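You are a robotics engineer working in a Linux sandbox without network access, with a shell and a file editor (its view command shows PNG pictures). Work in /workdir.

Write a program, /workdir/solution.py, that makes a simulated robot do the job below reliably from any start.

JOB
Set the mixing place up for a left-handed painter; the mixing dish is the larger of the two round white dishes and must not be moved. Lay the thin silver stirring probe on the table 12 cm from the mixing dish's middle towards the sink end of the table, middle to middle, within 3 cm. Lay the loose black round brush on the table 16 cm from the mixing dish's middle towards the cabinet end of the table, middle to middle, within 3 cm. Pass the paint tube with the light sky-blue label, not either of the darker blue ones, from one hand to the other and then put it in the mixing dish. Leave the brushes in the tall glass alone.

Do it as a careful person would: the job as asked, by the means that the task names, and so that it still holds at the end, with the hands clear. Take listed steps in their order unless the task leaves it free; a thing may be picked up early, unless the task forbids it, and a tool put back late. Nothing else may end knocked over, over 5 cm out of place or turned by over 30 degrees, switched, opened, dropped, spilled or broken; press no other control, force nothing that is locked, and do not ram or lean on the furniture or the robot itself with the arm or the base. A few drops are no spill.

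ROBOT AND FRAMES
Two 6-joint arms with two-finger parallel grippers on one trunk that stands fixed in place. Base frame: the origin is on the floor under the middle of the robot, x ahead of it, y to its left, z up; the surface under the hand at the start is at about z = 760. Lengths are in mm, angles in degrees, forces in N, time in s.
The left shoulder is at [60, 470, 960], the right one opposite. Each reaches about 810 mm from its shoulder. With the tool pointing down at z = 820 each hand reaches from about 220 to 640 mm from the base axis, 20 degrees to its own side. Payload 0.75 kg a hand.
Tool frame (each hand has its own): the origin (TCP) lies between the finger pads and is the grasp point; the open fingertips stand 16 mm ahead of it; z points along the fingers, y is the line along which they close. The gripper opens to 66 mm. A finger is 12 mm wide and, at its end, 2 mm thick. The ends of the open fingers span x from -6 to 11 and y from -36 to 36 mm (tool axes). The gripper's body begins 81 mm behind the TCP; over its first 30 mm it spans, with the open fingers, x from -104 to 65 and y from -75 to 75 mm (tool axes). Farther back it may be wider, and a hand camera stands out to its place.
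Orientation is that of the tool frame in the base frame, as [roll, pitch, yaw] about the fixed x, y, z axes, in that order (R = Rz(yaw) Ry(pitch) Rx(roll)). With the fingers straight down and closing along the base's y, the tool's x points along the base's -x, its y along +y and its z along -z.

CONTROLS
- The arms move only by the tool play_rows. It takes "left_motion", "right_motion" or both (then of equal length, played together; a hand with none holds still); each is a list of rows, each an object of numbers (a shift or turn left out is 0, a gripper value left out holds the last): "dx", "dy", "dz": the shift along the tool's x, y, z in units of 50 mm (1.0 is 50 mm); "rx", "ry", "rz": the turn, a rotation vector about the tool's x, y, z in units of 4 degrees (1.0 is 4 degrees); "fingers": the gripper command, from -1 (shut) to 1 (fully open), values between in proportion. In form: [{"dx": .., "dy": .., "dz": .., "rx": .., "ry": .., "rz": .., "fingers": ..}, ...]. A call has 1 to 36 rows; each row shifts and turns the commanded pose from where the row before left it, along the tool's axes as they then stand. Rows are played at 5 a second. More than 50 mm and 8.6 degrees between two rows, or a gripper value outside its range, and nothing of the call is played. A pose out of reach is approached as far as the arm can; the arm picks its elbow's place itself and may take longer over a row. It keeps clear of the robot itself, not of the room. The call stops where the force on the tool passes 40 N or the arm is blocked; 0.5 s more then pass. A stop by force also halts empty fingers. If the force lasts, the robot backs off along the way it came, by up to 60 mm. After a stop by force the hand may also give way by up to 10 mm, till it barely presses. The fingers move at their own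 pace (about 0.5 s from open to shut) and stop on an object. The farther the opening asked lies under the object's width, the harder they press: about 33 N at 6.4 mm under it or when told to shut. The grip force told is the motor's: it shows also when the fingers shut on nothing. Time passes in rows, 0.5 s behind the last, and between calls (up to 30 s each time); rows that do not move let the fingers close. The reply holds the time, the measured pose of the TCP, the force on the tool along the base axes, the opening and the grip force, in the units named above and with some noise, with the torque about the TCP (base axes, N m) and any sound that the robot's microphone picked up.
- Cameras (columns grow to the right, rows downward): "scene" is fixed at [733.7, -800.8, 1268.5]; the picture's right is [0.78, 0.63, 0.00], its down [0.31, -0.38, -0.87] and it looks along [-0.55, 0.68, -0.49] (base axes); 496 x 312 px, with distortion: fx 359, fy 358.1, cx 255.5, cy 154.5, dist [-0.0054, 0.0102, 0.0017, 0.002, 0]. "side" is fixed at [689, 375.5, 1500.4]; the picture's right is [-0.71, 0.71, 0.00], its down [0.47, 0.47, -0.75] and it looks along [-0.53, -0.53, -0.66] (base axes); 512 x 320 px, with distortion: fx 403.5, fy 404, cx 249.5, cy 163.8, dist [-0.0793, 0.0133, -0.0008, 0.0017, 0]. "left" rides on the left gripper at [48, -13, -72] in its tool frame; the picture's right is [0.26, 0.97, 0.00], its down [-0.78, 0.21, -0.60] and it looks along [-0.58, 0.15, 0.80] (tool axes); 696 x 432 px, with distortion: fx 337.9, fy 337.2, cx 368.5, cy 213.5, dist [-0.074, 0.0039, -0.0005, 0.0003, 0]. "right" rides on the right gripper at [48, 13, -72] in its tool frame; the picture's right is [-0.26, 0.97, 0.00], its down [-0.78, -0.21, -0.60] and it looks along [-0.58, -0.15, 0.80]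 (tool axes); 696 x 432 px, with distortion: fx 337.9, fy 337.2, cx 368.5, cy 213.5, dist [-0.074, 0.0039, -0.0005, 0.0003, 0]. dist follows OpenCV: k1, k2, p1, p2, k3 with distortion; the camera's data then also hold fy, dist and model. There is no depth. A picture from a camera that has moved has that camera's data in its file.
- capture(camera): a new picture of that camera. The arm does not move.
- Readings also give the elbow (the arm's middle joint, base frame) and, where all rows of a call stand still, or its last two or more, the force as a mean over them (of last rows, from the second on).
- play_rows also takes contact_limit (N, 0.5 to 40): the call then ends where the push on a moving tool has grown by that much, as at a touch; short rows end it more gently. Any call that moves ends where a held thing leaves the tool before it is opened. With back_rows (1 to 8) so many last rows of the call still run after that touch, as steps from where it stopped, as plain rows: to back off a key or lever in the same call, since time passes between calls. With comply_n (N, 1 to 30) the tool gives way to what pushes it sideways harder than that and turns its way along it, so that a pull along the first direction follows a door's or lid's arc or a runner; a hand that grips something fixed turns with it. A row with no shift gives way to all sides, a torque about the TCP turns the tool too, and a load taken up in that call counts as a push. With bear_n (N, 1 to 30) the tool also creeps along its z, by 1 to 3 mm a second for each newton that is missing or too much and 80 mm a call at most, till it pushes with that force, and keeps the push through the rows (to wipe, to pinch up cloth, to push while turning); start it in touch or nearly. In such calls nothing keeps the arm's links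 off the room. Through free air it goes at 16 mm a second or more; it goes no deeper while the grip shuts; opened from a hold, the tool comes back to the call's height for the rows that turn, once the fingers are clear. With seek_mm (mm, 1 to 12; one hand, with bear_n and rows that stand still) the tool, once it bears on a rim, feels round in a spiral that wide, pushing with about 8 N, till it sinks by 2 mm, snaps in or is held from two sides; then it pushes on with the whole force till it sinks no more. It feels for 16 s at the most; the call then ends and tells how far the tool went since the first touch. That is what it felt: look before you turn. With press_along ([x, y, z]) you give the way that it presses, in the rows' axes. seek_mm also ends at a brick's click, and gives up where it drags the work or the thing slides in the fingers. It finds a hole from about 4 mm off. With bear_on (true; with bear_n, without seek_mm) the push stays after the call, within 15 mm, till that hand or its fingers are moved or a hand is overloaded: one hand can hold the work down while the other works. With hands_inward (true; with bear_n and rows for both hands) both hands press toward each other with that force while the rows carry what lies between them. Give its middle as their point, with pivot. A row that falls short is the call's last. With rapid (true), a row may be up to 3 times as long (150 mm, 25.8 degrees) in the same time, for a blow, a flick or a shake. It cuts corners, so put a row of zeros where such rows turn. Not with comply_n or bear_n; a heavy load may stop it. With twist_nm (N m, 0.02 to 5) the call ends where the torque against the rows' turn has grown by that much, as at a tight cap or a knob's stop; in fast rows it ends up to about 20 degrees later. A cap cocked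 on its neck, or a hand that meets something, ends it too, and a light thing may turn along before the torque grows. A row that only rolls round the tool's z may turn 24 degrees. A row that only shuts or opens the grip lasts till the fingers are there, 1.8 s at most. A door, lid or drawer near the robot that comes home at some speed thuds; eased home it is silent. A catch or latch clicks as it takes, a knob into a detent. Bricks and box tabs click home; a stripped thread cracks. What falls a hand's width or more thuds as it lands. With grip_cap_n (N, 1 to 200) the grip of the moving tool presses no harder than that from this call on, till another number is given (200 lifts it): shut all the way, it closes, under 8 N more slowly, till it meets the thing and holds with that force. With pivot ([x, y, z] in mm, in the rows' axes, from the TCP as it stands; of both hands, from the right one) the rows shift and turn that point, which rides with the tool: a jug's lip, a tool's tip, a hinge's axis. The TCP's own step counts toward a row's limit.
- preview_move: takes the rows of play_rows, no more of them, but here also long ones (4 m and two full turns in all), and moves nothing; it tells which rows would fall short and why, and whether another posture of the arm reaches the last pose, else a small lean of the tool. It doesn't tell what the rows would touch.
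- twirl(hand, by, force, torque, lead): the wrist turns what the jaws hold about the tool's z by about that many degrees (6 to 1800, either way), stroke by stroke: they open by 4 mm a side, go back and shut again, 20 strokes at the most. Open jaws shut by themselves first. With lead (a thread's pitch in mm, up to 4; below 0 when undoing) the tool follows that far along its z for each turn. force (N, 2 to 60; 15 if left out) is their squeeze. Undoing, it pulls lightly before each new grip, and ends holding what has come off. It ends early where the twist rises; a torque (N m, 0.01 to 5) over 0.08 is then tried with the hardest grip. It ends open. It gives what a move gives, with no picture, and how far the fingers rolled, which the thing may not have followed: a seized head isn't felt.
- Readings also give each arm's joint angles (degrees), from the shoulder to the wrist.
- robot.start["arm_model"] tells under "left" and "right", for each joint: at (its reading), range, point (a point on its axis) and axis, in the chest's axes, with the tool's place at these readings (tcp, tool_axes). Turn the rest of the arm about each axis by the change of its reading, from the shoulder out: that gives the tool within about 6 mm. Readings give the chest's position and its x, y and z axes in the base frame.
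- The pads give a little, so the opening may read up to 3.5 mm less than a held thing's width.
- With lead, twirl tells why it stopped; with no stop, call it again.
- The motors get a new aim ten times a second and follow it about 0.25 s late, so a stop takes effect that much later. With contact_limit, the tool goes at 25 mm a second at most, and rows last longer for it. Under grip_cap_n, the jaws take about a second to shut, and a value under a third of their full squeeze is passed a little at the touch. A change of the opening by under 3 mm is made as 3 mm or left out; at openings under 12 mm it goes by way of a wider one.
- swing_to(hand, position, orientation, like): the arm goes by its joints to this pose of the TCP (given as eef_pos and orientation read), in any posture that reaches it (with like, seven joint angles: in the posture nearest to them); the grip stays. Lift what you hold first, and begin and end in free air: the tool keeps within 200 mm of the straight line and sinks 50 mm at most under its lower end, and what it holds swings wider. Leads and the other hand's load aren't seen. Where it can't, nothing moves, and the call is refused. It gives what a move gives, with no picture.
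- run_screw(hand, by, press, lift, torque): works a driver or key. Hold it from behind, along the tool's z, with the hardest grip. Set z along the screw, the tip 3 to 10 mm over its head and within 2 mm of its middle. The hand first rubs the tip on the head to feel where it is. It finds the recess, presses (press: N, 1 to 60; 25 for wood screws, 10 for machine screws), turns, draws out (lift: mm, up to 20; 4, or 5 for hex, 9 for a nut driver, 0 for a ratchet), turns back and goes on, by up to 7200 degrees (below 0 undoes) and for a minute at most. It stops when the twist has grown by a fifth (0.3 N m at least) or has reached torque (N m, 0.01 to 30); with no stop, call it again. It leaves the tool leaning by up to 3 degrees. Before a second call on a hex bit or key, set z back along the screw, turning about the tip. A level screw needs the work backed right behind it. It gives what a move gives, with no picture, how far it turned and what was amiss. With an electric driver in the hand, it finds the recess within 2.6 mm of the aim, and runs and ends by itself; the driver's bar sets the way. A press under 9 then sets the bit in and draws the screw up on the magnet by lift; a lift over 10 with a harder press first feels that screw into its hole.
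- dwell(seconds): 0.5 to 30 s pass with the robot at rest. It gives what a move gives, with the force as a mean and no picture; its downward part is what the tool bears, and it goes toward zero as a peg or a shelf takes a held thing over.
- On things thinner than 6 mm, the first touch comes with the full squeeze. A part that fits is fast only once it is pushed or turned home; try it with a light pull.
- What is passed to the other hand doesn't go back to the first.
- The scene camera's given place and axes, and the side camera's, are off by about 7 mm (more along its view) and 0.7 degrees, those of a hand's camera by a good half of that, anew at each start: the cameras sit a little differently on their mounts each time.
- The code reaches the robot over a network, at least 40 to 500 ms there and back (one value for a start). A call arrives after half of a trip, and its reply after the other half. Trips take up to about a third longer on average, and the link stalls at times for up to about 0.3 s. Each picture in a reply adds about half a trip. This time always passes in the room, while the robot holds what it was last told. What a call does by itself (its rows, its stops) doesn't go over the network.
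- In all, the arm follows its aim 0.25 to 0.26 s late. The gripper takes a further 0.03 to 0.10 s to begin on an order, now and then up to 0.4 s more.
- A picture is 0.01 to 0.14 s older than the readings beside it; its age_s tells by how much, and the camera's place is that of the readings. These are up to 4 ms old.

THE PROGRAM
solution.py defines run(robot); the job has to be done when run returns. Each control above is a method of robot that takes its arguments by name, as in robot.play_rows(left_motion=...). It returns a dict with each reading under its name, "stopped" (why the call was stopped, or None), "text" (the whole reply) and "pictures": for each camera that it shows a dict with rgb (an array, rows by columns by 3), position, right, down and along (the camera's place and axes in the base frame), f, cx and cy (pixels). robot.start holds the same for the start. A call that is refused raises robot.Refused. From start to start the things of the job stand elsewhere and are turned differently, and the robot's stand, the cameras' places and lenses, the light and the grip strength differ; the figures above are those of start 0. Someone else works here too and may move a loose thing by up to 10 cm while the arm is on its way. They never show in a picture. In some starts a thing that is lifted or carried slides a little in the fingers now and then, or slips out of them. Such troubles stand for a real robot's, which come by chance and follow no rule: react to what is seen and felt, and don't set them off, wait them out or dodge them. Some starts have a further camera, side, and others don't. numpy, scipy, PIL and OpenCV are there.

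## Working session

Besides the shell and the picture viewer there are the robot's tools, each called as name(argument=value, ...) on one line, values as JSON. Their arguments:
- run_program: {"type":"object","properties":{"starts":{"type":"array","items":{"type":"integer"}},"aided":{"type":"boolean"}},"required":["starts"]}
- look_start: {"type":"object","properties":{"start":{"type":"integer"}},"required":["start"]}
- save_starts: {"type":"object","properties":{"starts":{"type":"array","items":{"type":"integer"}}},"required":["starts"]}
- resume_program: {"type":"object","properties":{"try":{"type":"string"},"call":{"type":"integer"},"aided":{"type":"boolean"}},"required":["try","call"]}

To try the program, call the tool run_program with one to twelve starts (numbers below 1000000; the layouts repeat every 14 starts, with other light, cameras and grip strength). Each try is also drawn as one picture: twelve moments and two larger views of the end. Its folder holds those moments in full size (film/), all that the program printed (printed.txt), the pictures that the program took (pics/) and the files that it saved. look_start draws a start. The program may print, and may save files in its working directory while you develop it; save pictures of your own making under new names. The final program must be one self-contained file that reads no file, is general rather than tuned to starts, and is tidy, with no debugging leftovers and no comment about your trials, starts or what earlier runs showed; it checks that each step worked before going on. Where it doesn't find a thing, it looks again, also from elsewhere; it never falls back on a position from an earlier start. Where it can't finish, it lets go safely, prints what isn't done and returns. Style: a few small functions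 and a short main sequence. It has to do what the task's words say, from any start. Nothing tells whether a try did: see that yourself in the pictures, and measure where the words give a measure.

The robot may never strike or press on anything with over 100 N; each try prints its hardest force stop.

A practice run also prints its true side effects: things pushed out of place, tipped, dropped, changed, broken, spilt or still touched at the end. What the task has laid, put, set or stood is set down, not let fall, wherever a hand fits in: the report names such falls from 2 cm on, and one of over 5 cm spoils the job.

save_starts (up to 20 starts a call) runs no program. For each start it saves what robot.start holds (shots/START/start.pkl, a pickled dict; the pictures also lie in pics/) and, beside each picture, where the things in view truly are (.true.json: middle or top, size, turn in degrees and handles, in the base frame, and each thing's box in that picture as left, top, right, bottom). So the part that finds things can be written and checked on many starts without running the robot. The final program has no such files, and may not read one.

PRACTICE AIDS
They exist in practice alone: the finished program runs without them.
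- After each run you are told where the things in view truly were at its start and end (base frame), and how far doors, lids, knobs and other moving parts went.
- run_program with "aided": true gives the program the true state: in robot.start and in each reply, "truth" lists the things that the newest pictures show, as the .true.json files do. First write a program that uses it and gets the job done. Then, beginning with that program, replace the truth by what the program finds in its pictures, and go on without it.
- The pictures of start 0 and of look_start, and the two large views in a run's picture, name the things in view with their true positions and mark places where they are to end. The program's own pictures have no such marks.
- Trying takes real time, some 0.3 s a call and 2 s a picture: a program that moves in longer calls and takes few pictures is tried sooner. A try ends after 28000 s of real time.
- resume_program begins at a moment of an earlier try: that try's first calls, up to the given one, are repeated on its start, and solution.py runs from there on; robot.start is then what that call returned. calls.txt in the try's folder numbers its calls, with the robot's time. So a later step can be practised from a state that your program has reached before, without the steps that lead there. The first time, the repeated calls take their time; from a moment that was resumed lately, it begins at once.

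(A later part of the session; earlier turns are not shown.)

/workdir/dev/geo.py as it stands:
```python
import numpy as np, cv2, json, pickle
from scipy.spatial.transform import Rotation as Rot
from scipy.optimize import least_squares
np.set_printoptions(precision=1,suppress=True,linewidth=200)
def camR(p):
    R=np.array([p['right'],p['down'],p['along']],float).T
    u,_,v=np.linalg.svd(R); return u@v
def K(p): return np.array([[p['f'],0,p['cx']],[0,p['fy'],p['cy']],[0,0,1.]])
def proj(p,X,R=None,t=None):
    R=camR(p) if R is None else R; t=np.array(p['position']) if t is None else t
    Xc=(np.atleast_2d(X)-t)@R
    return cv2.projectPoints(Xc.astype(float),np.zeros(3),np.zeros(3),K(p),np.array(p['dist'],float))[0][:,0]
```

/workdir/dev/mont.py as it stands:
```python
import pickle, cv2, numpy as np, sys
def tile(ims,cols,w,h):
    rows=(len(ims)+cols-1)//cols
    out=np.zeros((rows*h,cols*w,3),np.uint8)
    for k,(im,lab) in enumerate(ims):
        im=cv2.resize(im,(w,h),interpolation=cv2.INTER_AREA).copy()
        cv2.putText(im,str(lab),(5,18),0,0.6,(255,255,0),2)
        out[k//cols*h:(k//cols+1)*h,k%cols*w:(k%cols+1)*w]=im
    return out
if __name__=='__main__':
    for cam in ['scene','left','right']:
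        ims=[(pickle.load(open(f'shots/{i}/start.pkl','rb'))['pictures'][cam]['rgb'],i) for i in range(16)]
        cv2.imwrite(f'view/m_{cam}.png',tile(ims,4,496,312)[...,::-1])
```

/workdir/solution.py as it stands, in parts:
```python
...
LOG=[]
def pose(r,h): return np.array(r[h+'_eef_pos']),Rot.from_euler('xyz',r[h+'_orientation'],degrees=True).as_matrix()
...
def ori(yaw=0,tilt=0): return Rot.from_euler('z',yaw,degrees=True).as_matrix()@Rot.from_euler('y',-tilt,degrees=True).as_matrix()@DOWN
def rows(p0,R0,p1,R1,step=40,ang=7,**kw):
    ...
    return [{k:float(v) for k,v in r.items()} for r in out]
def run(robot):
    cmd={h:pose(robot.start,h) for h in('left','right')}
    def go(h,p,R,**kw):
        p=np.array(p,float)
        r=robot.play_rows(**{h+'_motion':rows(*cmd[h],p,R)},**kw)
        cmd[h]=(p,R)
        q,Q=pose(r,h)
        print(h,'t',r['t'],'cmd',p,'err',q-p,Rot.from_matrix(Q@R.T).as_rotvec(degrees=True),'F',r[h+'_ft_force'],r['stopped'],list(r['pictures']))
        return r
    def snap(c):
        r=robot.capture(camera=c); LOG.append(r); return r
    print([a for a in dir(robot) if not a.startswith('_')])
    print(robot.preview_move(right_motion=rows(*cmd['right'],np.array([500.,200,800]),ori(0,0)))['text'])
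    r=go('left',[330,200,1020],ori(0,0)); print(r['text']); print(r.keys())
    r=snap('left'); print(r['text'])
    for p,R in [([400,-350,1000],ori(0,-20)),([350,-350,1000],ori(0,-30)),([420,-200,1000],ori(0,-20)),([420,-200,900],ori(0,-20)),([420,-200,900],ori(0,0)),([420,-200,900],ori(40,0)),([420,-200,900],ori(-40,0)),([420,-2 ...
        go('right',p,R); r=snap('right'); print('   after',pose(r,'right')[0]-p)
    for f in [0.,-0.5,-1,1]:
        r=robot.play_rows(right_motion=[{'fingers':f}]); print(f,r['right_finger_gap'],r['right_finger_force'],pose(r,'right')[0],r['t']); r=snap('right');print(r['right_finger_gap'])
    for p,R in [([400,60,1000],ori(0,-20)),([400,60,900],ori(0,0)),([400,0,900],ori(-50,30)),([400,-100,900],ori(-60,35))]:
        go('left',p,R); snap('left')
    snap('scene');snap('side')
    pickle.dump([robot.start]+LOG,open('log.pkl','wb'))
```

```bash
cd /workdir; python3 - <<'E'
s=open('solution.py').read()
s=s.replace("r=robot.capture(camera=c); LOG.append(r); return r","r=robot.capture(camera=c); r['last']=last[0]; LOG.append(r); return r")
s=s.replace("        cmd[h]=(p,R)\n","        cmd[h]=(p,R); last[0]=r\n").replace("    def go(","    last=[None]\n    def go(")
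s=s.replace("; print('   after',pose(r,'right')[0]-p)","; q,Q=pose(last[0],'right'); print('   cam',Q.T@(r['pictures']['right']['position']-q))")
s=s.replace("r=snap('right');print(r['right_finger_gap'])","last[0]=r; r=snap('right')")
s=s.replace("print(r['text']); print(r.keys())","").replace("r=snap('left'); print(r['text'])","r=snap('left'); print(r.keys())")
s=s.replace("    for p,R in [([400,60","    go('right',[330,-450,1000],ori())\n    for p,R in [([400,60")
open('solution.py','w').write(s)
E
```

```text
(no output)
```

run_program(starts=[1], aided=true)

```text
start 1: the program ran to its end; ended at 62 s after 50 calls; force stops 0; side effects: none; picture: runs/003_start1/film.png
truly, at the start (base frame, mm): stirring probe middle [423.0, -211.0, 764.0], turned 0.0 degrees; painting table middle [600.0, -450.0, 380.0], turned -90.0 degrees; round brush middle [431.0, -389.0, 764.0], turned 0.0 degrees; cerulean blue tube middle [406.0, -281.0, 768.0], turned 106.0 degrees; mixing dish middle [429.0, -56.0, 773.0], turned -90.0 degrees; cerulean blue tube cap middle [370.0, -292.0, 770.0], turned 106.0 degrees; flat brush middle [666.0, -150.0, 764.0], turned 88.0 degrees; quinacridone gold half pan middle [548.0, -390.0, 765.0], turned 12.0 degrees; arylide yellow deep half pan middle [567.0, -333.0, 765.0], turned 4.0 degrees; quinacridone burnt orange half pan middle [564.0, -375.0, 765.0], turned -56.0 degrees; naphthol red half pan middle [558.0, -420.0, 765.0], turned -92.0 degrees; quinacridone red half pan middle [566.0, -401.0, 765.0], turned -98.0 degrees; alizarin crimson half pan middle [558.0, -441.0, 765.0], turned -91.0 degrees; ultramarine blue half pan middle [557.0, -468.0, 765.0], turned -84.0 degrees; french ultramarine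 half pan middle [553.0, -492.0, 765.0], turned -84.0 degrees; mister button middle [695.0, 240.0, 871.0], slid to -0.0 (shut 0.0, open 6.0)
truly, at the end (base frame, mm): stirring probe middle [423.0, -211.0, 764.0], turned 0.0 degrees; painting table middle [600.0, -450.0, 380.0], turned -90.0 degrees; round brush middle [431.0, -389.0, 764.0], turned 0.0 degrees; cerulean blue tube middle [406.0, -281.0, 768.0], turned 106.0 degrees; mixing dish middle [429.0, -56.0, 773.0], turned -90.0 degrees; cerulean blue tube cap middle [370.0, -292.0, 770.0], turned 106.0 degrees; flat brush middle [666.0, -150.0, 764.0], turned 88.0 degrees; quinacridone gold tube middle [534.0, -544.0, 766.0], turned 3.0 degrees; quinacridone gold half pan middle [548.0, -390.0, 765.0], turned 12.0 degrees; french ultramarine half pan middle [553.0, -492.0, 765.0], turned -84.0 degrees; alizarin crimson half pan middle [558.0, -441.0, 765.0], turned -91.0 degrees; ultramarine blue half pan middle [557.0, -468.0, 765.0], turned -84.0 degrees; naphthol red half pan middle [558.0, -420.0, 765.0], turned -92.0 degrees; sap green half pan middle [555.0, -512.0, 765.0], turned -92.0 degrees; arylide yellow deep half pan middle [567.0, -333.0, 765.0], turned 4.0 degrees; quinacridone red half pan middle [566.0, -401.0, 765.0], turned -98.0 degrees
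truly, parts that move: mister button slides from 0 (shut) to 6 (open) mm: -0 at the start, -0 to -0 on the way, -0 at the end
'])
right t 4.8 cmd [ 400. -350. 1000.] err [-1.9  0.4  5.6] [ 0.3 -0.4  0.1] F [-15.2, -3.2, -5.9] None []
   cam [ 47.1  13.  -72.7]
right t 6.8 cmd [ 350. -350. 1000.] err [ 5.6 -0.6 -4.9] [-0.3  0.6  0.1] F [15.9, 4.4, -1.1] None []
   cam [ 49.   13.5 -72.9]
right t 9.3 cmd [ 420. -200. 1000.] err [-0.5 -2.   3.8] [ 0.2 -0.1  0. ] F [-17.4, -11.1, -5.5] None []
   cam [ 47.7  14.  -73.3]
right t 11.3 cmd [ 420. -200.  900.] err [4.6 2.6 6.5] [ 0.3 -0.3 -0.3] F [2.0, 0.7, 5.0] None []
   cam [ 48.   13.3 -72.1]
right t 13.4 cmd [ 420. -200.  900.] err [  1.5   0.1 -12.7] [-0.8  1.8  0.1] F [15.5, 10.8, -3.4] None []
   cam [ 48.5  13.1 -72.3]
right t 16.2 cmd [ 420. -200.  900.] err [  0.2  -1.  -12.6] [-1.   1.2 -0.2] F [12.8, 10.1, -2.7] None []
   cam [ 47.8  13.5 -72.8]
right t 20.1 cmd [ 420. -200.  900.] err [  0.1  -1.1 -11.9] [-1.   1.1  0.2] F [11.9, 9.3, -1.9] None []
   cam [ 48.5  13.4 -72.6]
right t 22.9 cmd [ 420. -200.  840.] err [1.6 0.9 6.6] [ 0.1 -0.4 -0.3] F [2.3, 1.5, 4.9] None []
   cam [ 48.2  13.2 -72.5]
right t 25.4 cmd [ 420. -400.  840.] err [-4.   4.3 -9.7] [-0.2  1.6  0. ] F [14.4, 3.0, -4.3] None []
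   cam [ 48.8  12.1 -73.1]
right t 27.6 cmd [ 420. -400.  950.] err [ -3.5   0.2 -14.1] [-0.1  1.8  0. ] F [3.5, -1.2, -7.9] None []
   cam [ 48.   13.3 -73.6]
right t 31.8 cmd [ 420. -400.  950.] err [-1.8  0.6 -9.9] [-0.2  1.5 -0.8] F [0.0, 0.2, -9.1] None []
   cam [ 47.7  12.5 -73. ]
right t 35.9 cmd [ 420. -400.  950.] err [-1.1  1.2 -7.2] [0.1 1.4 0.5] F [0.5, 0.7, -6.2] None []
   cam [ 47.9  13.4 -72.7]
right t 38.0 cmd [ 300. -400.  950.] err [ 0.8  0.3 -1.5] [0.1 0.8 0.1] F [13.0, 1.8, 1.2] None []
   cam [ 49.7  13.4 -72.4]
right t 40.2 cmd [ 420. -400.  950.] err [-7.5 -0.2  1.2] [ 0.3 -0.1  0.1] F [-11.9, -1.5, -3.2] None []
   cam [ 46.6  13.3 -73. ]
0.0 33.0 0.1 [ 414.1 -400.4  951.7] 42.0
-0.5 17.0 0.2 [ 414.2 -400.6  952. ] 43.9
-1 0.0 26.0 [ 414.5 -400.8  952.1] 45.8
1 65.8 0.0 [ 415.5 -401.5  951.9] 47.9
right t 50.0 cmd [ 330. -450. 1000.] err [ 3.7  3.8 -1.7] [0.2 0.6 0.1] F [11.9, 1.2, 0.9] None []
left t 51.9 cmd [ 400.   60. 1000.] err [-5.8 15.5  8. ] [-0.8 -2.3 -0. ] F [-10.7, 10.2, -2.9] None []
left t 54.3 cmd [400.  60. 900.] err [ -0.5  15.9 -10.7] [ 0.5 -0.5  0. ] F [16.6, -16.9, -1.3] None []
left t 57.7 cmd [400.   0. 900.] err [ -2.7  14.3 -10.3] [ 0.9 -1.3  0.5] F [10.8, -15.0, -2.6] None []
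left t 59.7 cmd [ 400. -100.  900.] err [-3.5 15.6  8.1] [-0.3 -2.1  0.6] F [-10.9, 18.3, -1.5] None []
```

```bash
cd /workdir; ls runs/003_start1 runs/003_start1/pics | head -60; cat runs/003_start1/calls.txt | head -8; python3 - <<'E'
import sys; sys.path.insert(0,'dev')
from geo import *
from mont import tile
L=pickle.load(open('runs/003_start1/log.pkl','rb'))
print(L[2].keys(), L[2]['truth'][:3] if isinstance(L[2]['truth'],list) else L[2]['truth'])
ims=[(list(r['pictures'].values())[0]['rgb'],k) for k,r in enumerate(L) if k>0]
cv2.imwrite('view/a.png',tile(ims[:24],4,496,308)[...,::-1])
E
```

```text
runs/003_start1:
calls.txt
film
film.png
log.pkl
pics
printed.txt
solution.py

runs/003_start1/pics:
000_left.json
000_left.png
000_right.json
000_right.png
000_scene.json
000_scene.png
000_side.json
000_side.png
003_left.json
003_left.png
005_right.json
005_right.png
008_right.json
008_right.png
010_right.json
010_right.png
013_right.json
013_right.png
015_right.json
015_right.png
017_right.json
017_right.png
020_right.json
020_right.png
023_right.json
023_right.png
025_right.json
025_right.png
027_right.json
027_right.png
030_right.json
030_right.png
033_right.json
033_right.png
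035_right.json
035_right.png
037_right.json
037_right.png
040_right.json
040_right.png
042_right.json
042_right.png
044_right.json
044_right.png
047_right.json
047_right.png
050_left.json
050_left.png
053_left.json
053_left.png
1 0.4 s preview_move
2 2.4 s play_rows
3 2.8 s capture
4 4.8 s play_rows
5 5.2 s capture
6 6.8 s play_rows
7 7.2 s capture
8 9.3 s play_rows
dict_keys(['stopped', 'text', 'taken', 'truth', 'pictures', 'last']) [{'name': 'stirring probe', 'centre': [423.0, -211.0, 764.0], 'size': [140.0, 6.0, 7.0], 'yaw': 0.0, 'tilt': 0, 'foot_top_z': [760.0, 767.0]}, {'name': 'painting table', 'centre': [600.0, -450.0, 380.0], 'size': [1500.0, 800.0, 760.0], 'yaw': -90.0, 'tilt': 0, 'foot_top_z': [0.0, 760.0]}, {'name': 'round brush', 'centre': [431.0, -389.0, 764.0], 'size': [182.0, 8.0, 8.0], 'yaw': 0.0, 'tilt': 1, 'foot_top_z': [758.0, 770.0]}]
```

View /workdir/view/a.png

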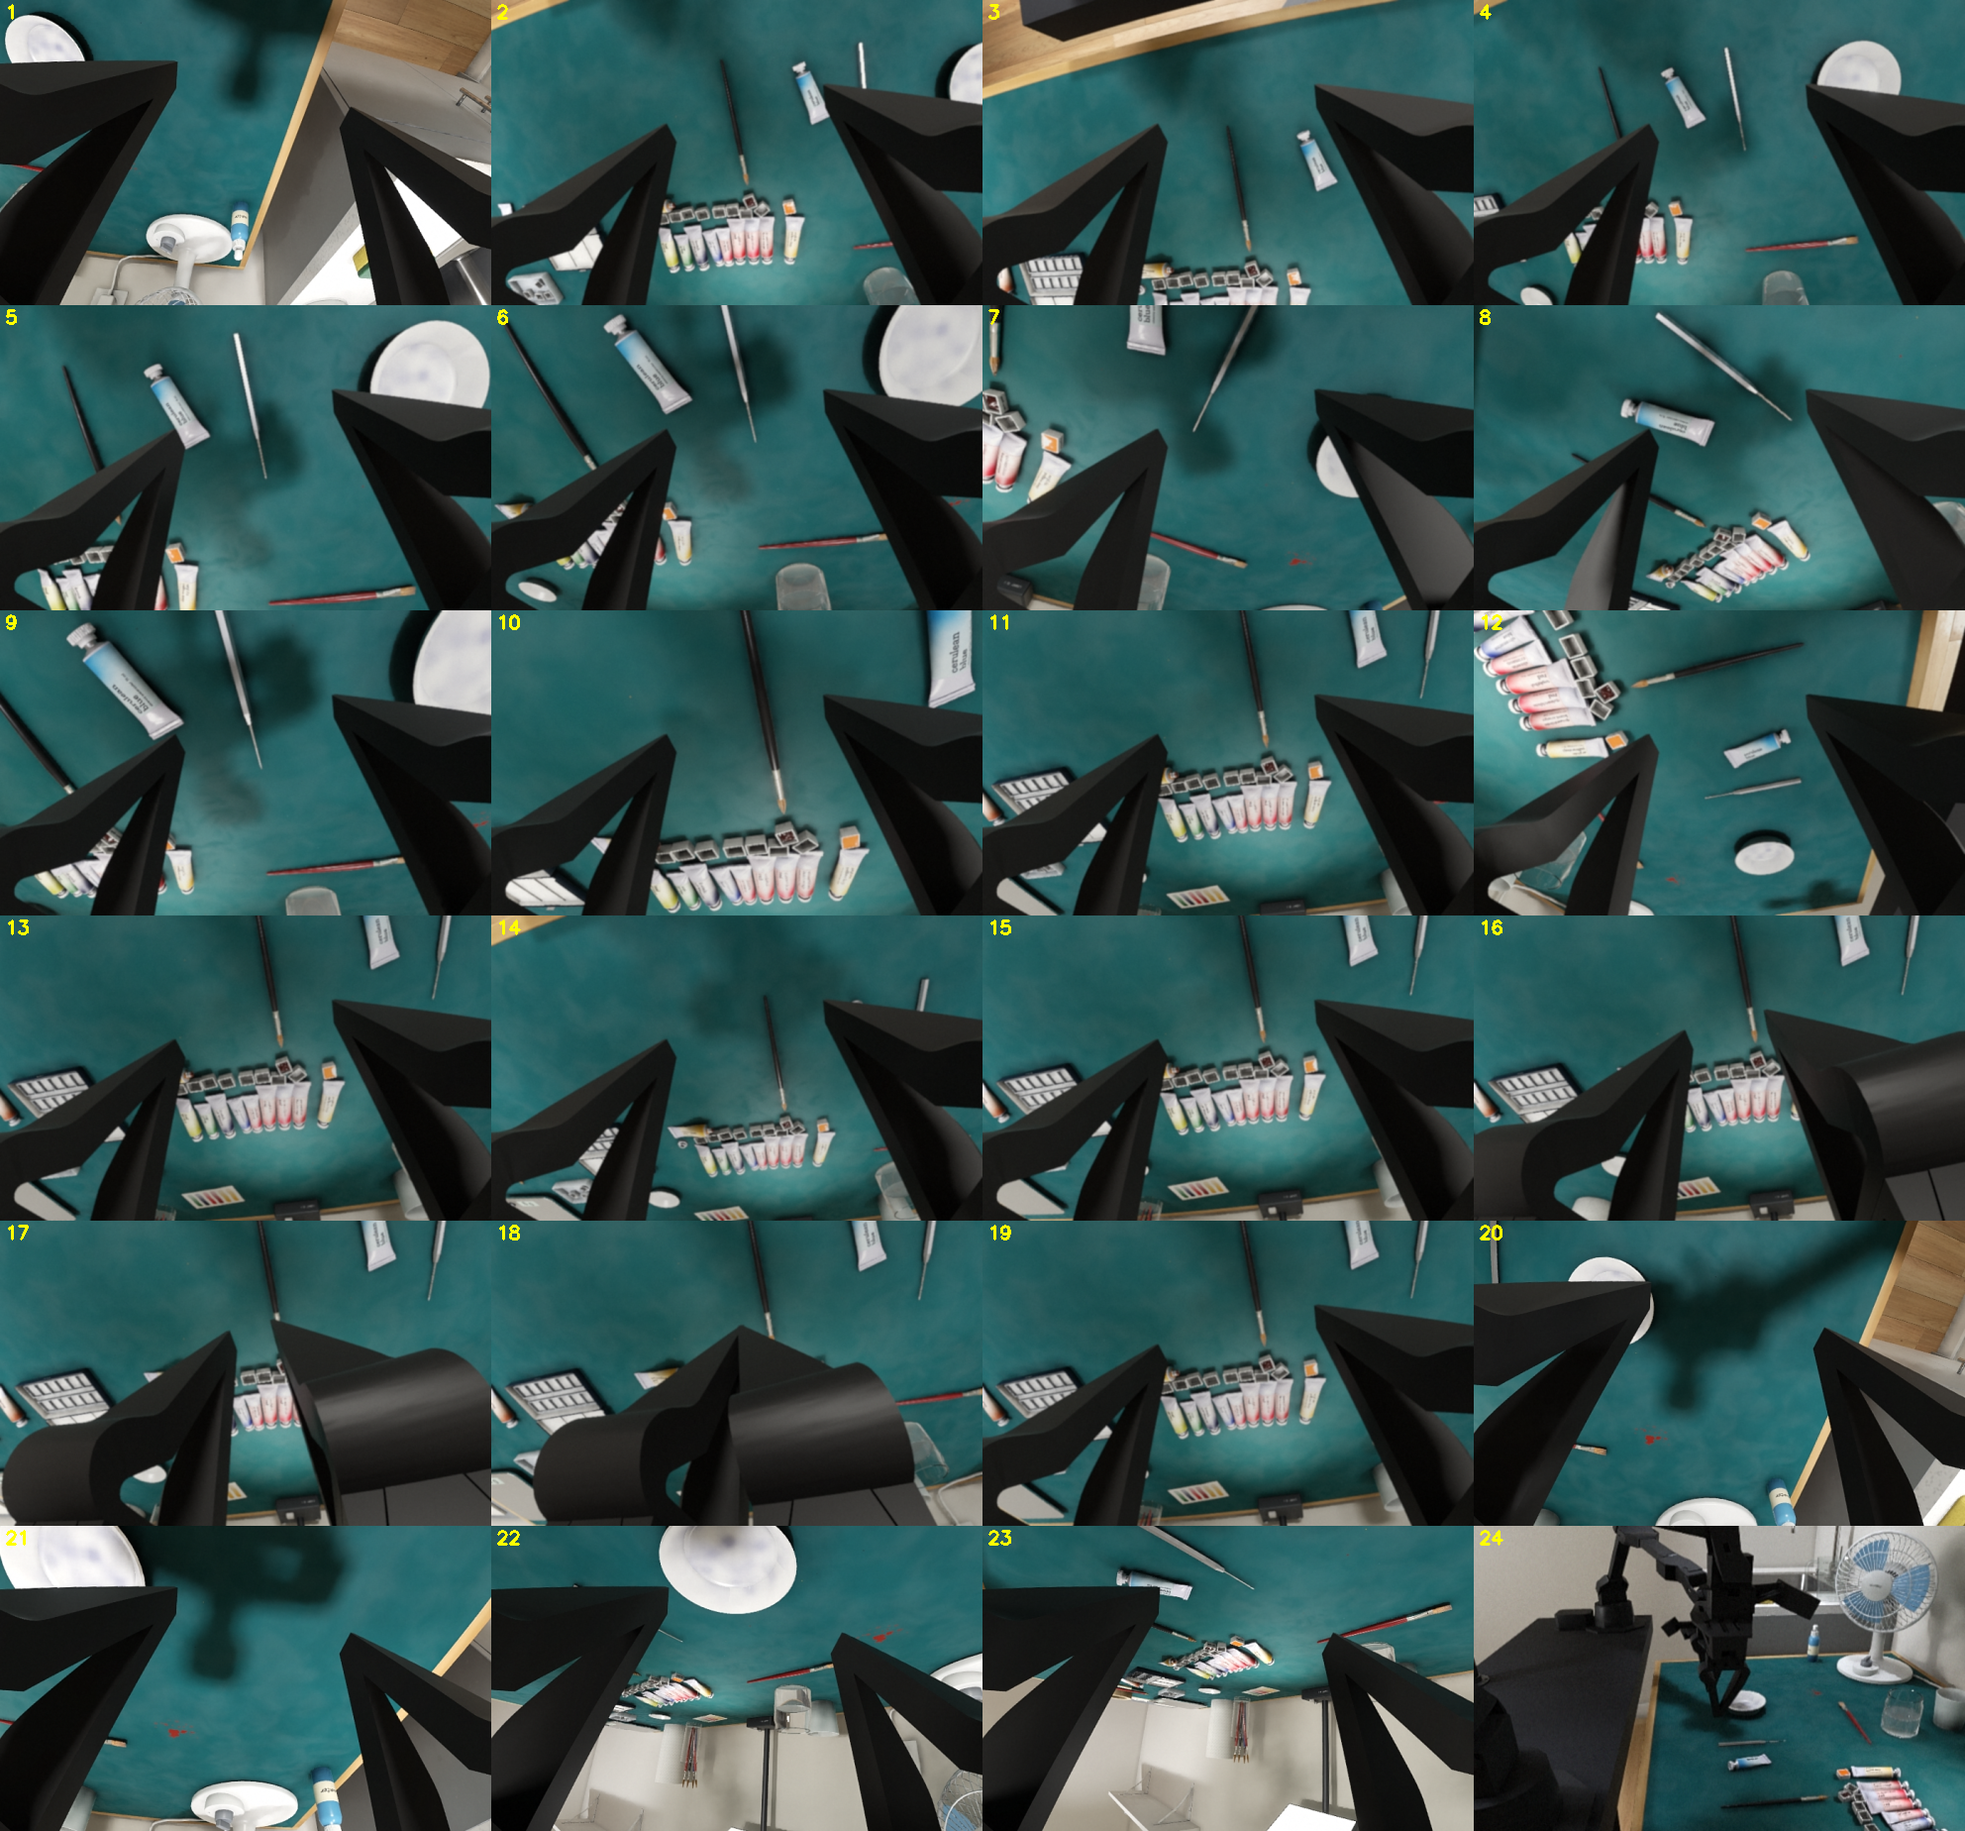

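```bash
cd /workdir; cat > dev/o1.py <<'E'
import sys; sys.path.insert(0,'dev')
from geo import *
from mont import tile
def ortho(p,x0,x1,y0,y1,z=764):
    xs,ys=np.meshgrid(np.arange(x0,x1),np.arange(y0,y1),indexing='ij')
    X=np.stack([xs,ys,np.full(xs.shape,z)],-1).astype(float)
    c=(X-p['position'])@camR(p); u=c[...,:2]/np.maximum(c[...,2:],1); r2=(u**2).sum(-1,keepdims=True)
    u=u*(1+p['dist'][0]*r2+p['dist'][1]*r2*r2)*[p['f'],p['fy']]+[p['cx'],p['cy']]
    u[r2[...,0]>2.2]=-5
    return cv2.remap(p['rgb'],u.astype(np.float32),None,cv2.INTER_LINEAR)
L=pickle.load(open('runs/003_start1/log.pkl','rb'))
ps=[L[4]['pictures']['right'],L[9]['pictures']['right'],L[20]['pictures']['left']]+[pickle.load(open(f'shots/{i}/start.pkl','rb'))['pictures']['right'] for i in (5,9,7)]
ims=[]
for p in ps:
    c=p['position']; o=ortho(p,int(c[0])-40,int(c[0])+360,int(c[1])-250,int(c[1])+250)
    f=cv2.GaussianBlur(o.astype(np.float32),(0,0),0.8); gb=(f[...,1]+f[...,2])/2
    s=(gb-f[...,0])/(gb+4)
    ims+= [(o,''),(cv2.applyColorMap(np.clip(s*255,0,255).astype(np.uint8),cv2.COLORMAP_TURBO)[...,::-1],'')]
cv2.imwrite('view/a.png',tile(ims,4,500,400)[...,::-1])
E
python3 dev/o1.py
```

```text
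(no output)
```

View /workdir/view/a.png

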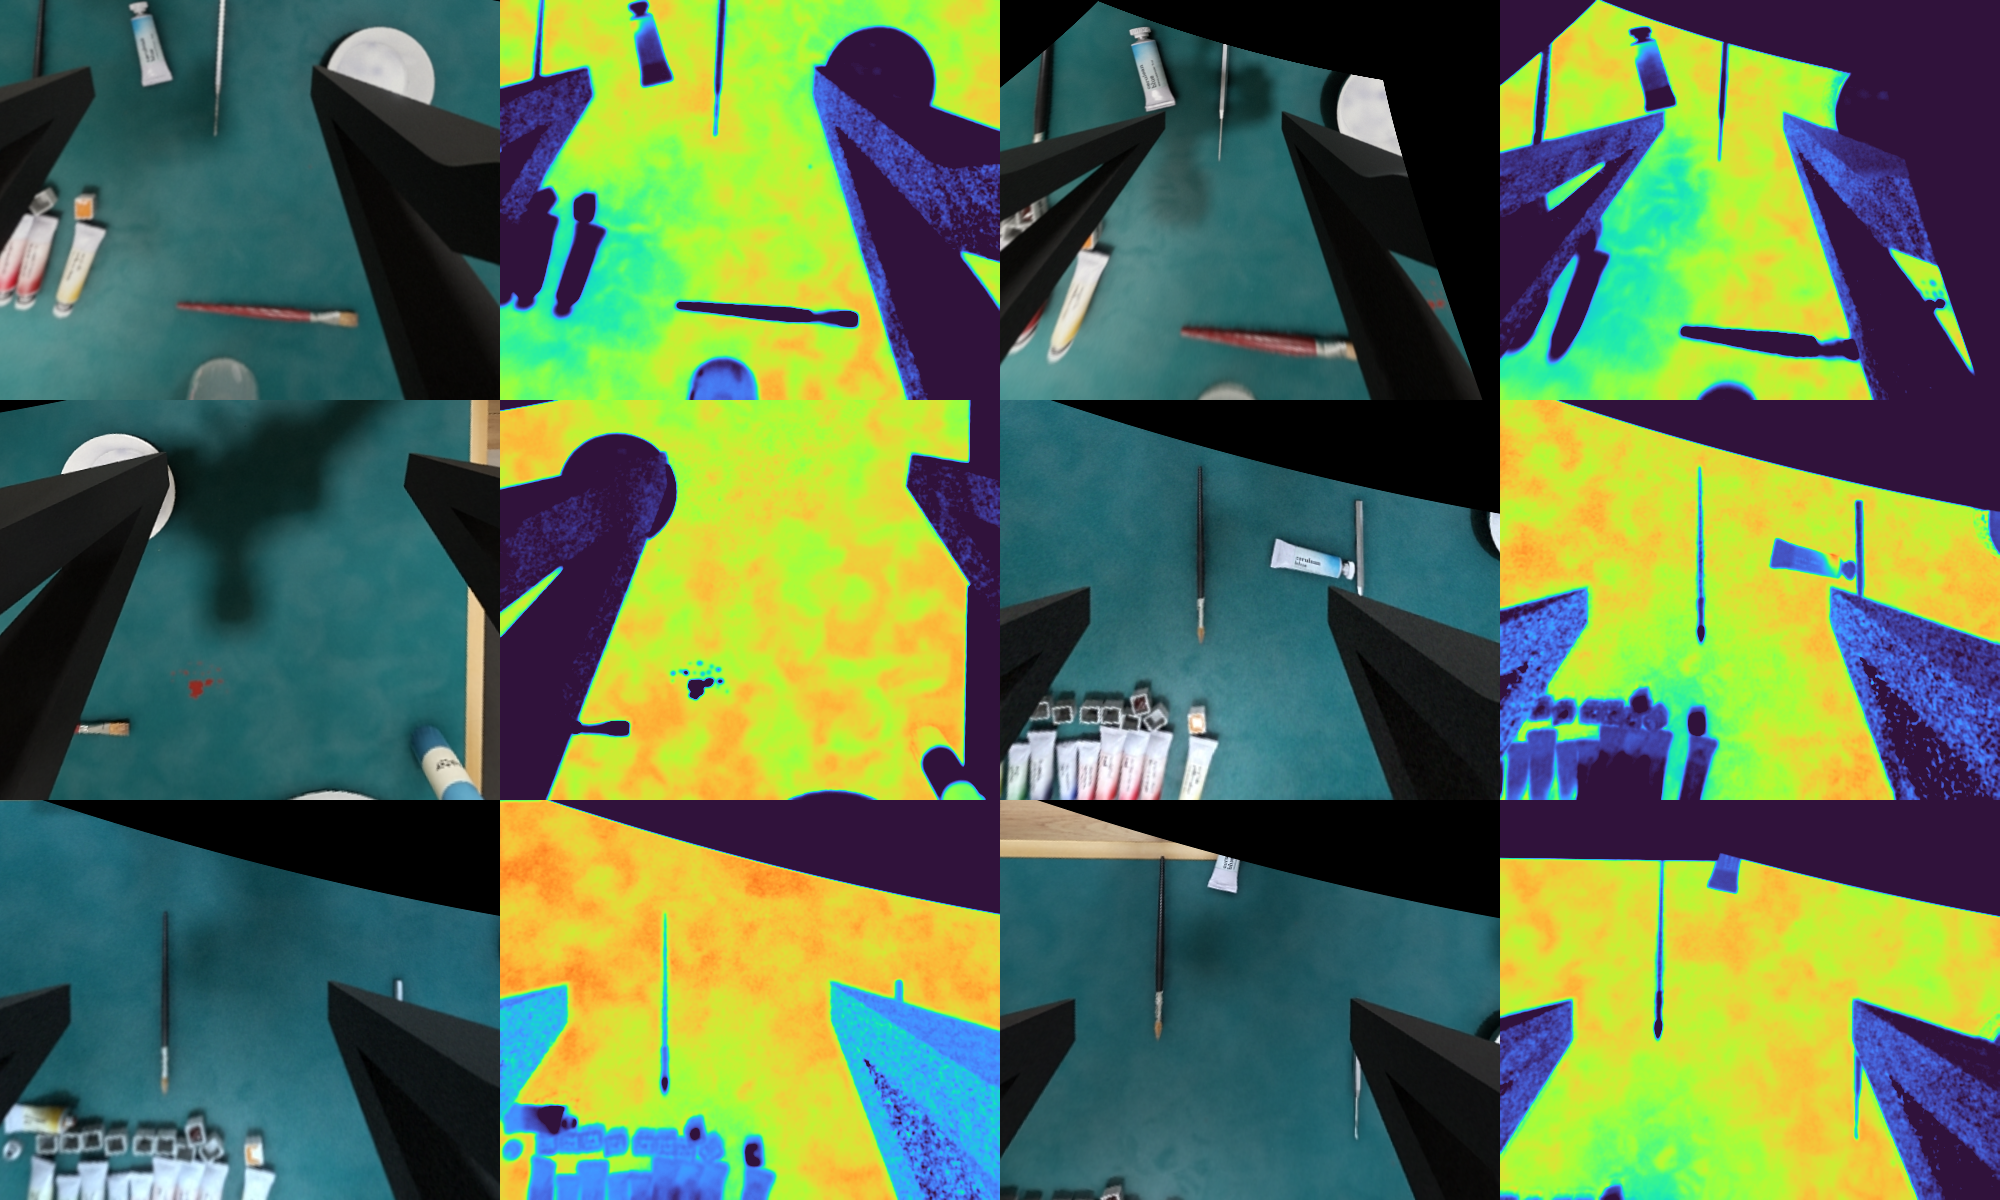

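```bash
cd /workdir; cat > dev/ba.py <<'E'
import sys; sys.path.insert(0,'dev')
from geo import *
import scipy.sparse as sp
STEP=2.0; X0,X1,Y0,Y1=180,900,-800,360
xs,ys=np.meshgrid(np.arange(X0,X1,STEP),np.arange(Y0,Y1,STEP),indexing='ij')
G=np.stack([xs,ys,np.full(xs.shape,760.)],-1)
def pix(p,R,t,X):
    c=(X-t)@R; u=c[...,:2]/np.maximum(c[...,2:],1); r2=(u**2).sum(-1,keepdims=True)
    u=u*(1+p['dist'][0]*r2+p['dist'][1]*r2*r2)*[p['f'],p['fy']]+[p['cx'],p['cy']]
    u[(r2[...,0]>2.2)|(np.linalg.norm(c,axis=-1)>2.3*(t[2]-760))]=-50
    return u
def texture(p,R,t):
    f=cv2.GaussianBlur(p['rgb'].astype(np.float32),(0,0),1.2); gb=(f[...,1]+f[...,2])/2
    s=(gb-f[...,0])/(gb+1)
    m=np.median(s[(s>0.35)&(gb>40)])
    ok=cv2.erode(((s>0.68*m)&(gb>22)&(abs(f[...,2]/(f[...,1]+1)-np.median((f[...,2]/(f[...,1]+1))[s>0.68*m]))<0.15)).astype(np.uint8),np.ones((9,9)))
    u=pix(p,R,t,G).astype(np.float32)
    w=cv2.remap(ok.astype(np.float32),u,None,cv2.INTER_NEAREST); S=cv2.remap(s,u,None,cv2.INTER_LINEAR)
    bl=lambda k: cv2.GaussianBlur(S*w,(0,0),k)/(cv2.GaussianBlur(w,(0,0),k)+1e-6)
    return (np.clip(bl(1.0)-bl(6),-.05,.05)*w).astype(np.float32),w
def match(A,B,rad,h=14,thr=0.6):
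    a,wa=A;b,wb=B; out=[]
    both=cv2.boxFilter(wa,-1,(2*h+1,)*2)*cv2.boxFilter(wb,-1,(2*h+1,)*2)
    for i in range(h+rad,a.shape[0]-h-rad,h):
        for j in range(h+rad,a.shape[1]-h-rad,h):
            if both[i,j]<0.75: continue
            c=cv2.matchTemplate(b[i-h-rad:i+h+rad+1,j-h-rad:j+h+rad+1],a[i-h:i+h+1,j-h:j+h+1],cv2.TM_CCOEFF_NORMED)
            k,l=np.unravel_index(c.argmax(),c.shape)
            if c[k,l]<thr or min(k,l)==0 or max(k,l)==2*rad: continue
            dk=(c[k-1,l]-c[k+1,l])/(2*(c[k-1,l]+c[k+1,l]-2*c[k,l])); dl=(c[k,l-1]-c[k,l+1])/(2*(c[k,l-1]+c[k,l+1]-2*c[k,l]))
            out.append((G[i,j],G[i,j]+np.array([k-rad+dk,l-rad+dl,0])*STEP,c[k,l]))
    return out
def solve(V,verbose=True):
    n=len(V); x=np.zeros((n,6))
    def cam(k,x):
        v=V[k]; D=Rot.from_rotvec(x[k,:3],degrees=True).as_matrix()
        return D@v['R'], v['tcp']+x[k,3:]+D@(v['t']-v['tcp'])
    for it,rad in enumerate([20,10,5,4]):
        C=[cam(k,x) for k in range(n)]; T=[texture(V[k]['p'],*C[k]) for k in range(n)]
        P=[]
        for a in range(n):
            for b in range(a):
                m=match(T[a],T[b],rad)
                if len(m)<6: continue
                A=np.array([q[0] for q in m]);B=np.array([q[1] for q in m])
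                H,inl=cv2.findHomography(A[:,:2],B[:,:2],cv2.RANSAC,2.5)
                if H is None or inl.sum()<7: continue
                inl=inl[:,0]>0
                P.append((a,b,(A[inl]-C[a][1])@C[a][0],(B[inl]-C[b][1])@C[b][0]))
        def hit(c,d):
            r=d@c[0].T; return c[1][:2]+r[:,:2]*((760-c[1][2])/r[:,2:])
        def res(z):
            z=z.reshape(n,6); C=[cam(k,z) for k in range(n)]
            return np.concatenate([(hit(C[a],da)-hit(C[b],db)).ravel() for a,b,da,db in P]+[(z/[10,10,10,8,8,8]).ravel()])
        m=sum(2*len(q[2]) for q in P); S=sp.lil_matrix((m+6*n,6*n)); r=0
        for a,b,da,db in P:
            S[r:r+2*len(da),6*a:6*a+6]=1;S[r:r+2*len(da),6*b:6*b+6]=1;r+=2*len(da)
        S[m:,:]=sp.eye(6*n)
        from scipy.optimize._numdiff import approx_derivative, group_columns
        S=S.tocsc(); g=group_columns(S); z=x.ravel()
        for _ in range(6):
            r=res(z); J=approx_derivative(res,z,method='2-point',sparsity=(S,g),abs_step=1e-4); w=1/(1+(r/1.5)**2); w[m:]=1
            z=z-np.linalg.solve((J.T@sp.diags(w)@J).toarray(),J.T@(w*r))
        x=z.reshape(n,6)
        if verbose: print('it',it,'pairs',len(P),'pts',m//2,'med',round(np.median(abs(res(z)[:m])),2))
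    cnt=np.zeros(n,int)
    for a,b,da,db in P: cnt[a]+=len(da);cnt[b]+=len(da)
    return x,cnt,[cam(k,x) for k in range(n)]
def views(L):
    V=[]
    for r in L:
        for h,p in r['pictures'].items():
            if h not in('left','right'): continue
            last=r.get('last',r)
            V.append(dict(h=h,p=p,R=camR(p),t=np.array(p['position']),tcp=np.array(last[h+'_eef_pos']),last=last))
    return V
if __name__=='__main__':
    V=views(pickle.load(open(sys.argv[1],'rb')))
    x,cnt,C=solve(V)
    pickle.dump((x,cnt,C),open(sys.argv[1]+'.ba','wb'))
    for v,e,c in zip(V,x,cnt):
        h=v['h'];Q=Rot.from_euler('xyz',v['last'][h+'_orientation'],degrees=True).as_matrix()
        print(h[0],v['tcp'].round(),np.round(v['last'][h+'_orientation']),c,'rot',e[:3],'tool',Q.T@e[:3],'pos',e[3:],'F',np.round(v['last'][h+'_ft_force']))
E
time python3 dev/ba.py runs/003_start1/log.pkl
```

```text
it 0 pairs 176 pts 6367 med 0.23
it 1 pairs 179 pts 6070 med 0.21
it 2 pairs 186 pts 6501 med 0.21
it 3 pairs 189 pts 6524 med 0.21
r [ 333. -334. 1101.] [-180.   -0. -180.] 1133 rot [0.6 0.7 4. ] tool [-0.6  0.7 -4. ] pos [  3.6   5.5 -19.3] F [-0.  1. -0.]
l [354.  -2. 968.] [179.  -0. 180.] 338 rot [ 1.  -2.8 -0.7] tool [-1.  -2.8  0.7] pos [  5.1 -13.5 -18.7] F [-1.  1. -0.]
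l [ 330.  198. 1017.] [180.  -1. 180.] 181 rot [ 1.3 -2.4 -1.6] tool [-1.3 -2.4  1.6] pos [  6.7 -20.1 -17.4] F [ 11. -12.   4.]
r [ 398. -350. 1006.] [ 180.  -20. -180.] 785 rot [1.8 0.4 3.6] tool [-0.5  0.4 -4. ] pos [ -1.1   7.3 -15.5] F [-15.  -3.  -6.]
r [ 356. -351.  995.] [-180.  -31.  180.] 522 rot [2.4 0.4 3.3] tool [-0.4  0.4 -4.1] pos [  0.4   6.6 -15.3] F [16.  4. -1.]
r [ 420. -202. 1004.] [ 180.  -20. -180.] 884 rot [1.5 0.5 3.8] tool [-0.2  0.5 -4.1] pos [ -3.7   0.4 -15.4] F [-17. -11.  -6.]
r [ 425. -197.  906.] [180. -20. 180.] 440 rot [1.5 0.7 3.5] tool [-0.3  0.7 -3.9] pos [ -3.2   0.1 -10.6] F [2. 1. 5.]
r [ 422. -200.  887.] [-179.   -2. -180.] 360 rot [0.4 0.7 3.7] tool [-0.3  0.7 -3.7] pos [-2.4  0.2 -9.8] F [16. 11. -3.]
r [ 420. -201.  887.] [ 180.   -2. -140.] 337 rot [0.6 0.9 3.9] tool [-0.9  0.3 -3.9] pos [ -3.6   0.1 -10.1] F [13. 10. -3.]
r [ 420. -201.  888.] [-178.   -0.  140.] 289 rot [0.1 0.5 3.7] tool [ 0.2  0.4 -3.7] pos [ -1.4  -2.2 -10.5] F [12.  9. -2.]
r [ 422. -199.  847.] [180.   0. 180.] 163 rot [0.3 0.6 3.6] tool [-0.3  0.6 -3.6] pos [-2.2 -0.2 -7.7] F [2. 2. 5.]
r [ 416. -396.  830.] [-180.   -2.  180.] 151 rot [1.1 0.5 3.6] tool [-1.   0.5 -3.6] pos [ 0.2  9.5 -5.8] F [14.  3. -4.]
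r [ 416. -400.  936.] [-180.   -2. -180.] 779 rot [0.8 0.5 3.7] tool [-0.7  0.5 -3.7] pos [  0.2   9.8 -11.7] F [ 4. -1. -8.]
r [ 418. -399.  940.] [178.  -0. -91.] 467 rot [0.6 0.8 3.7] tool [-0.8 -0.5 -3.8] pos [ -4.8  10.2 -12.9] F [ 0.  0. -9.]
r [ 419. -399.  943.] [ 180.   -1. -180.] 778 rot [0.8 0.5 3.7] tool [-0.7  0.5 -3.7] pos [ -0.1   9.9 -12.1] F [ 0.  1. -6.]
r [ 301. -400.  948.] [ 180.   -1. -180.] 595 rot [0.6 0.4 3.7] tool [-0.6  0.4 -3.7] pos [  5.5   9.3 -12.9] F [13.  2.  1.]
r [ 412. -400.  951.] [ 180.    0. -180.] 821 rot [0.7 0.5 3.8] tool [-0.7  0.6 -3.7] pos [  0.5   9.9 -12.5] F [-12.  -2.  -3.]
r [ 414. -400.  952.] [ 180.    0. -180.] 734 rot [0.7 0.5 3.8] tool [-0.7  0.5 -3.8] pos [  0.4   9.9 -12.8] F [-13.  -1.  -3.]
r [ 414. -401.  952.] [ 180.    0. -180.] 718 rot [0.7 0.5 3.7] tool [-0.7  0.5 -3.7] pos [  0.4   9.9 -13. ] F [-12.  -2.  -3.]
r [ 414. -401.  952.] [ 180.    0. -180.] 712 rot [0.7 0.5 3.7] tool [-0.7  0.5 -3.7] pos [ -0.    9.8 -12.7] F [-8. -0.  1.]
r [ 416. -402.  952.] [ 180.    0. -180.] 815 rot [0.7 0.5 3.8] tool [-0.7  0.5 -3.7] pos [  0.2  10.1 -12.4] F [-8. -3. -1.]
l [ 394.   76. 1008.] [-179.  -18.  180.] 309 rot [ 1.  -2.4 -0.3] tool [-1.1 -2.4 -0. ] pos [ -0.  -16.3 -25.1] F [-11.  10.  -3.]
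l [400.  76. 889.] [180.   0. 180.] 219 rot [ 1.2 -2.6 -1.8] tool [-1.2 -2.7  1.8] pos [  2.8 -15.8 -14. ] F [ 17. -17.  -1.]
l [397.  14. 890.] [178.  30. 130.] 200 rot [ 0.9 -3.1 -2.2] tool [-1.4 -1.4  3.4] pos [ -0.9 -27.4  -7.6] F [ 11. -15.  -3.]
l [396. -84. 908.] [178.  36. 119.] 318 rot [ 0.7 -3.3 -1.8] tool [-1.6 -1.1  3.3] pos [ -2.6 -23.4  -8.2] F [-11.  18.  -2.]
real	1m8.629s
user	0m54.664s
sys	0m1.680s
```

```bash
cd /workdir; cat > dev/kin.py <<'E'
import sys; sys.path.insert(0,'dev')
from geo import *
J=[0,1,3,4,5,6]
class Kin:
    def __init__(s,start,h):
        m=start['arm_model'][h]; c=np.array(start['chest position'])
        s.q0=np.array(m['at'])[J]; s.P=np.array(m['point'])[J]+c; s.A=np.array(m['axis'])[J]; s.A/=np.linalg.norm(s.A,axis=1)[:,None]
        s.p=np.array(m['tcp'])+c; s.R=Rot.from_matrix(np.array(m['tool_axes']).T).as_matrix()
    def fk(s,q):
        R=np.eye(3);t=np.zeros(3);ax=[];pt=[]
        for a,P,d in zip(s.A,s.P,q-s.q0):
            ax.append(R@a);pt.append(R@P+t)
            D=Rot.from_rotvec(a*d,degrees=True).as_matrix(); t=t+R@(P-D@P); R=R@D
        p=R@s.p+t; ax=np.array(ax)
        return p,R@s.R,np.vstack([np.cross(ax,p-np.array(pt)).T*np.pi/180,ax.T])
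    def ik(s,p,R,q):
        for _ in range(20):
            a,A,Jm=s.fk(q); q=q+np.linalg.solve(Jm,np.r_[p-a,Rot.from_matrix(R@A.T).as_rotvec(degrees=True)])
        return q
def pose(r,h): return np.array(r[h+'_eef_pos']),Rot.from_euler('xyz',r[h+'_orientation'],degrees=True).as_matrix()
DOWN=np.diag([-1.,1,-1])
def ori(yaw=0,tilt=0): return Rot.from_euler('z',yaw,degrees=True).as_matrix()@Rot.from_euler('y',-tilt,degrees=True).as_matrix()@DOWN
E
python3 - <<'E'
import sys; sys.path.insert(0,'dev')
from kin import *
np.set_printoptions(precision=2)
L=pickle.load(open('runs/003_start1/log.pkl','rb')); k=Kin(L[0],'right')
C=[([400,-350,1000],ori(0,-20)),([350,-350,1000],ori(0,-30)),([420,-200,1000],ori(0,-20)),([420,-200,900],ori(0,-20)),([420,-200,900],ori(0,0)),([420,-200,900],ori(40,0)),([420,-200,900],ori(-40,0)),([420,-200,840],ori(0,0)),([420,-400,840],ori(0,0)),([420,-400,950],ori(0,0)),([420,-400,950],ori(90,0)),([420,-400,950],ori(0,0)),([300,-400,950],ori(0,0)),([420,-400,950],ori(0,0))]
qp=k.q0
for r,(p,R) in zip(L[2:],C):
    r=r['last']; q=np.array(r['right_joint angles'])[J]; a,A,Jm=k.fk(q); b,B=pose(r,'right')
    qc=k.ik(np.array(p,float),R,q)
    tau=Jm[:3].T@np.array(r['right_ft_force'])*180/np.pi/1000+Jm[3:].T@np.array(r['right_wrist_torque'])
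    print('fk',(a-b).round(1),'move',(q-qp).round(),'lag',qc-q,'tau',tau); qp=q
E
```

```text
fk [ 0.2 -0.   0.1] move [-10.  23.  -7.   6.   3. -10.] lag [-0.04  0.76  0.09 -0.18 -0.41  0.03] tau [ 0.68  1.06  4.63 -0.01  2.2   0.06]
fk [ 0.2  0.1 -0.1] move [ 0. -0.  6.  3.  5.  1.] lag [ 0.29 -1.59  1.07  0.17 -0.12  0.29] tau [-0.59  0.56 -4.18 -0.1  -3.34 -0.01]
fk [-0.4  0.7  0.1] move [ 15.  18. -33.   2.   2.  17.] lag [ 0.11  0.5  -0.06 -0.07 -0.28  0.17] tau [ 0.65  1.19  4.77 -0.29  3.29 -0.01]
fk [0.1 0.  0.1] move [  0.   4.  12.  -0. -16.  -3.] lag [ 0.11 -0.33  1.98 -0.17 -1.1  -0.33] tau [-0.31 -2.09 -1.43  0.23  0.18  0.04]
fk [-0.1  0.  -0.1] move [  4.  -9.  18. -10. -23.   5.] lag [ 0.25 -2.39  1.23 -0.37 -0.81  0.6 ] tau [-0.29  0.36 -4.9  -0.06 -3.6   0.01]
fk [-0.1  0.6 -0.1] move [  0.  -0.   1.  -0.  -1. -39.] lag [ 0.05 -1.88  0.43 -0.01 -0.1  -0.19] tau [ 0.19  0.11 -4.4   0.01 -3.19  0.  ]
fk [-0.1 -0.  -0.5] move [ 0. -0.  0. -0.  0. 80.] lag [ 0.05 -1.79  0.34  0.15 -0.14  0.19] tau [ 0.15 -0.14 -4.22  0.1  -2.93 -0.  ]
fk [0.2 0.1 0.1] move [  0.   3.   4.  -0.  -9. -39.] lag [-0.05  0.56  0.51  0.23 -0.64 -0.51] tau [-0.09 -2.16 -1.87 -0.12 -0.19  0.01]
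fk [0.3 0.2 0.1] move [-25. -10.  22.   0.  -9. -26.] lag [-0.72 -1.62  0.18 -0.19 -0.12 -0.57] tau [ 0.01 -0.02 -4.6  -0.06 -2.64 -0.01]
fk [-0.2  0.2 -0.5] move [ -1. -11.  -8.   0.  19.  -1.] lag [-0.02 -1.52 -1.   -0.29  0.67  0.03] tau [-0.65  2.53  0.86 -0.39 -0.95 -0.02]
fk [ 0.1  0.3 -0. ] move [  0.  -0.  -1.  -0.   0. -89.] lag [-0.11 -1.32 -0.3  -0.15  0.13 -0.84] tau [-0.01  3.12  2.27  0.15 -0.26  0.08]
fk [ 0.3 -0.2 -0.1] move [-0. -0. -0.  0.  0. 88.] lag [-0.02 -1.22  0.1  -0.29 -0.23  0.63] tau [ 0.23  2.13  1.38  0.15 -0.29 -0.01]
fk [-0.   0.3  0. ] move [  5. -22.  23.   0.  -2.   6.] lag [ 0.12 -0.82  0.43 -0.29 -0.38  0.38] tau [-0.46 -0.28 -4.27 -0.31 -2.43 -0.02]
fk [-0.1 -0.2 -0.2] move [ -5.  19. -21.   0.   2.  -5.] lag [-0.02  1.48 -1.7  -0.29  0.37  0.13] tau [0.18 0.96 4.25 0.21 2.09 0.12]
```

```bash
cd /workdir; python3 - <<'E'
s=open('solution.py').read()
s=s[:s.index('def run(')]+'''def run(robot):
    cmd={h:pose(robot.start,h) for h in('left','right')}
    def go(h,p,R,step=40,f=None,say=False,**kw):
        p=np.array(p,float)
        r=robot.play_rows(**{h+'_motion':rows(*cmd[h],p,R,step,**({} if f is None else {'fingers':f}))},**kw)
        cmd[h]=(p,R); r.pop('truth',None); r['cmd']=dict(cmd); r['h']=h; LOG.append(r)
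        if say: print(r['t'],p,pose(r,h)[0],r[h+'_ft_force'],r['stopped'],[l for l in r['text'].split('\\n') if not l.startswith(('left_','right_','chest','t:','right joints','left joints'))])
        return r
    go('left',[330,250,950],ori())
    p=np.array([400.,-650,900]); go('right',p,ori()); p[2]=860; go('right',p,ori(),10)
    for ax,d,n in [(2,-4,3),(2,4,9),(2,-4,9),(0,4,7),(0,-4,7),(1,4,4),(1,-4,4)]:
        for i in range(n):
            p[ax]+=d; go('right',p,ori())
    p[2]=800; go('right',p,ori(),10,f=0,say=True)
    for i in range(11):
        p[2]-=5; go('right',p,ori(),say=True)
    p[2]=860; go('right',p,ori(),say=True)
    p[2]=800; go('right',p,ori(),10,say=True)
    p[2]=740; go('right',p,ori(),5,say=True,contact_limit=6)
    go('right',p,ori(),say=True)
    p[2]+=80; go('right',p,ori(),say=True)
    p[2]-=65; go('right',p,ori(),10,say=True)
    r=robot.play_rows(right_motion=[{}]*10,bear_n=3); print(r['text'])
    go('right',p,ori(),say=True)
    p[2]+=80; go('right',p,ori(),say=True)
    pickle.dump([robot.start]+LOG,open('log.pkl','wb'))
'''
open('solution.py','w').write(s)
E
```

```text
(no output)
```

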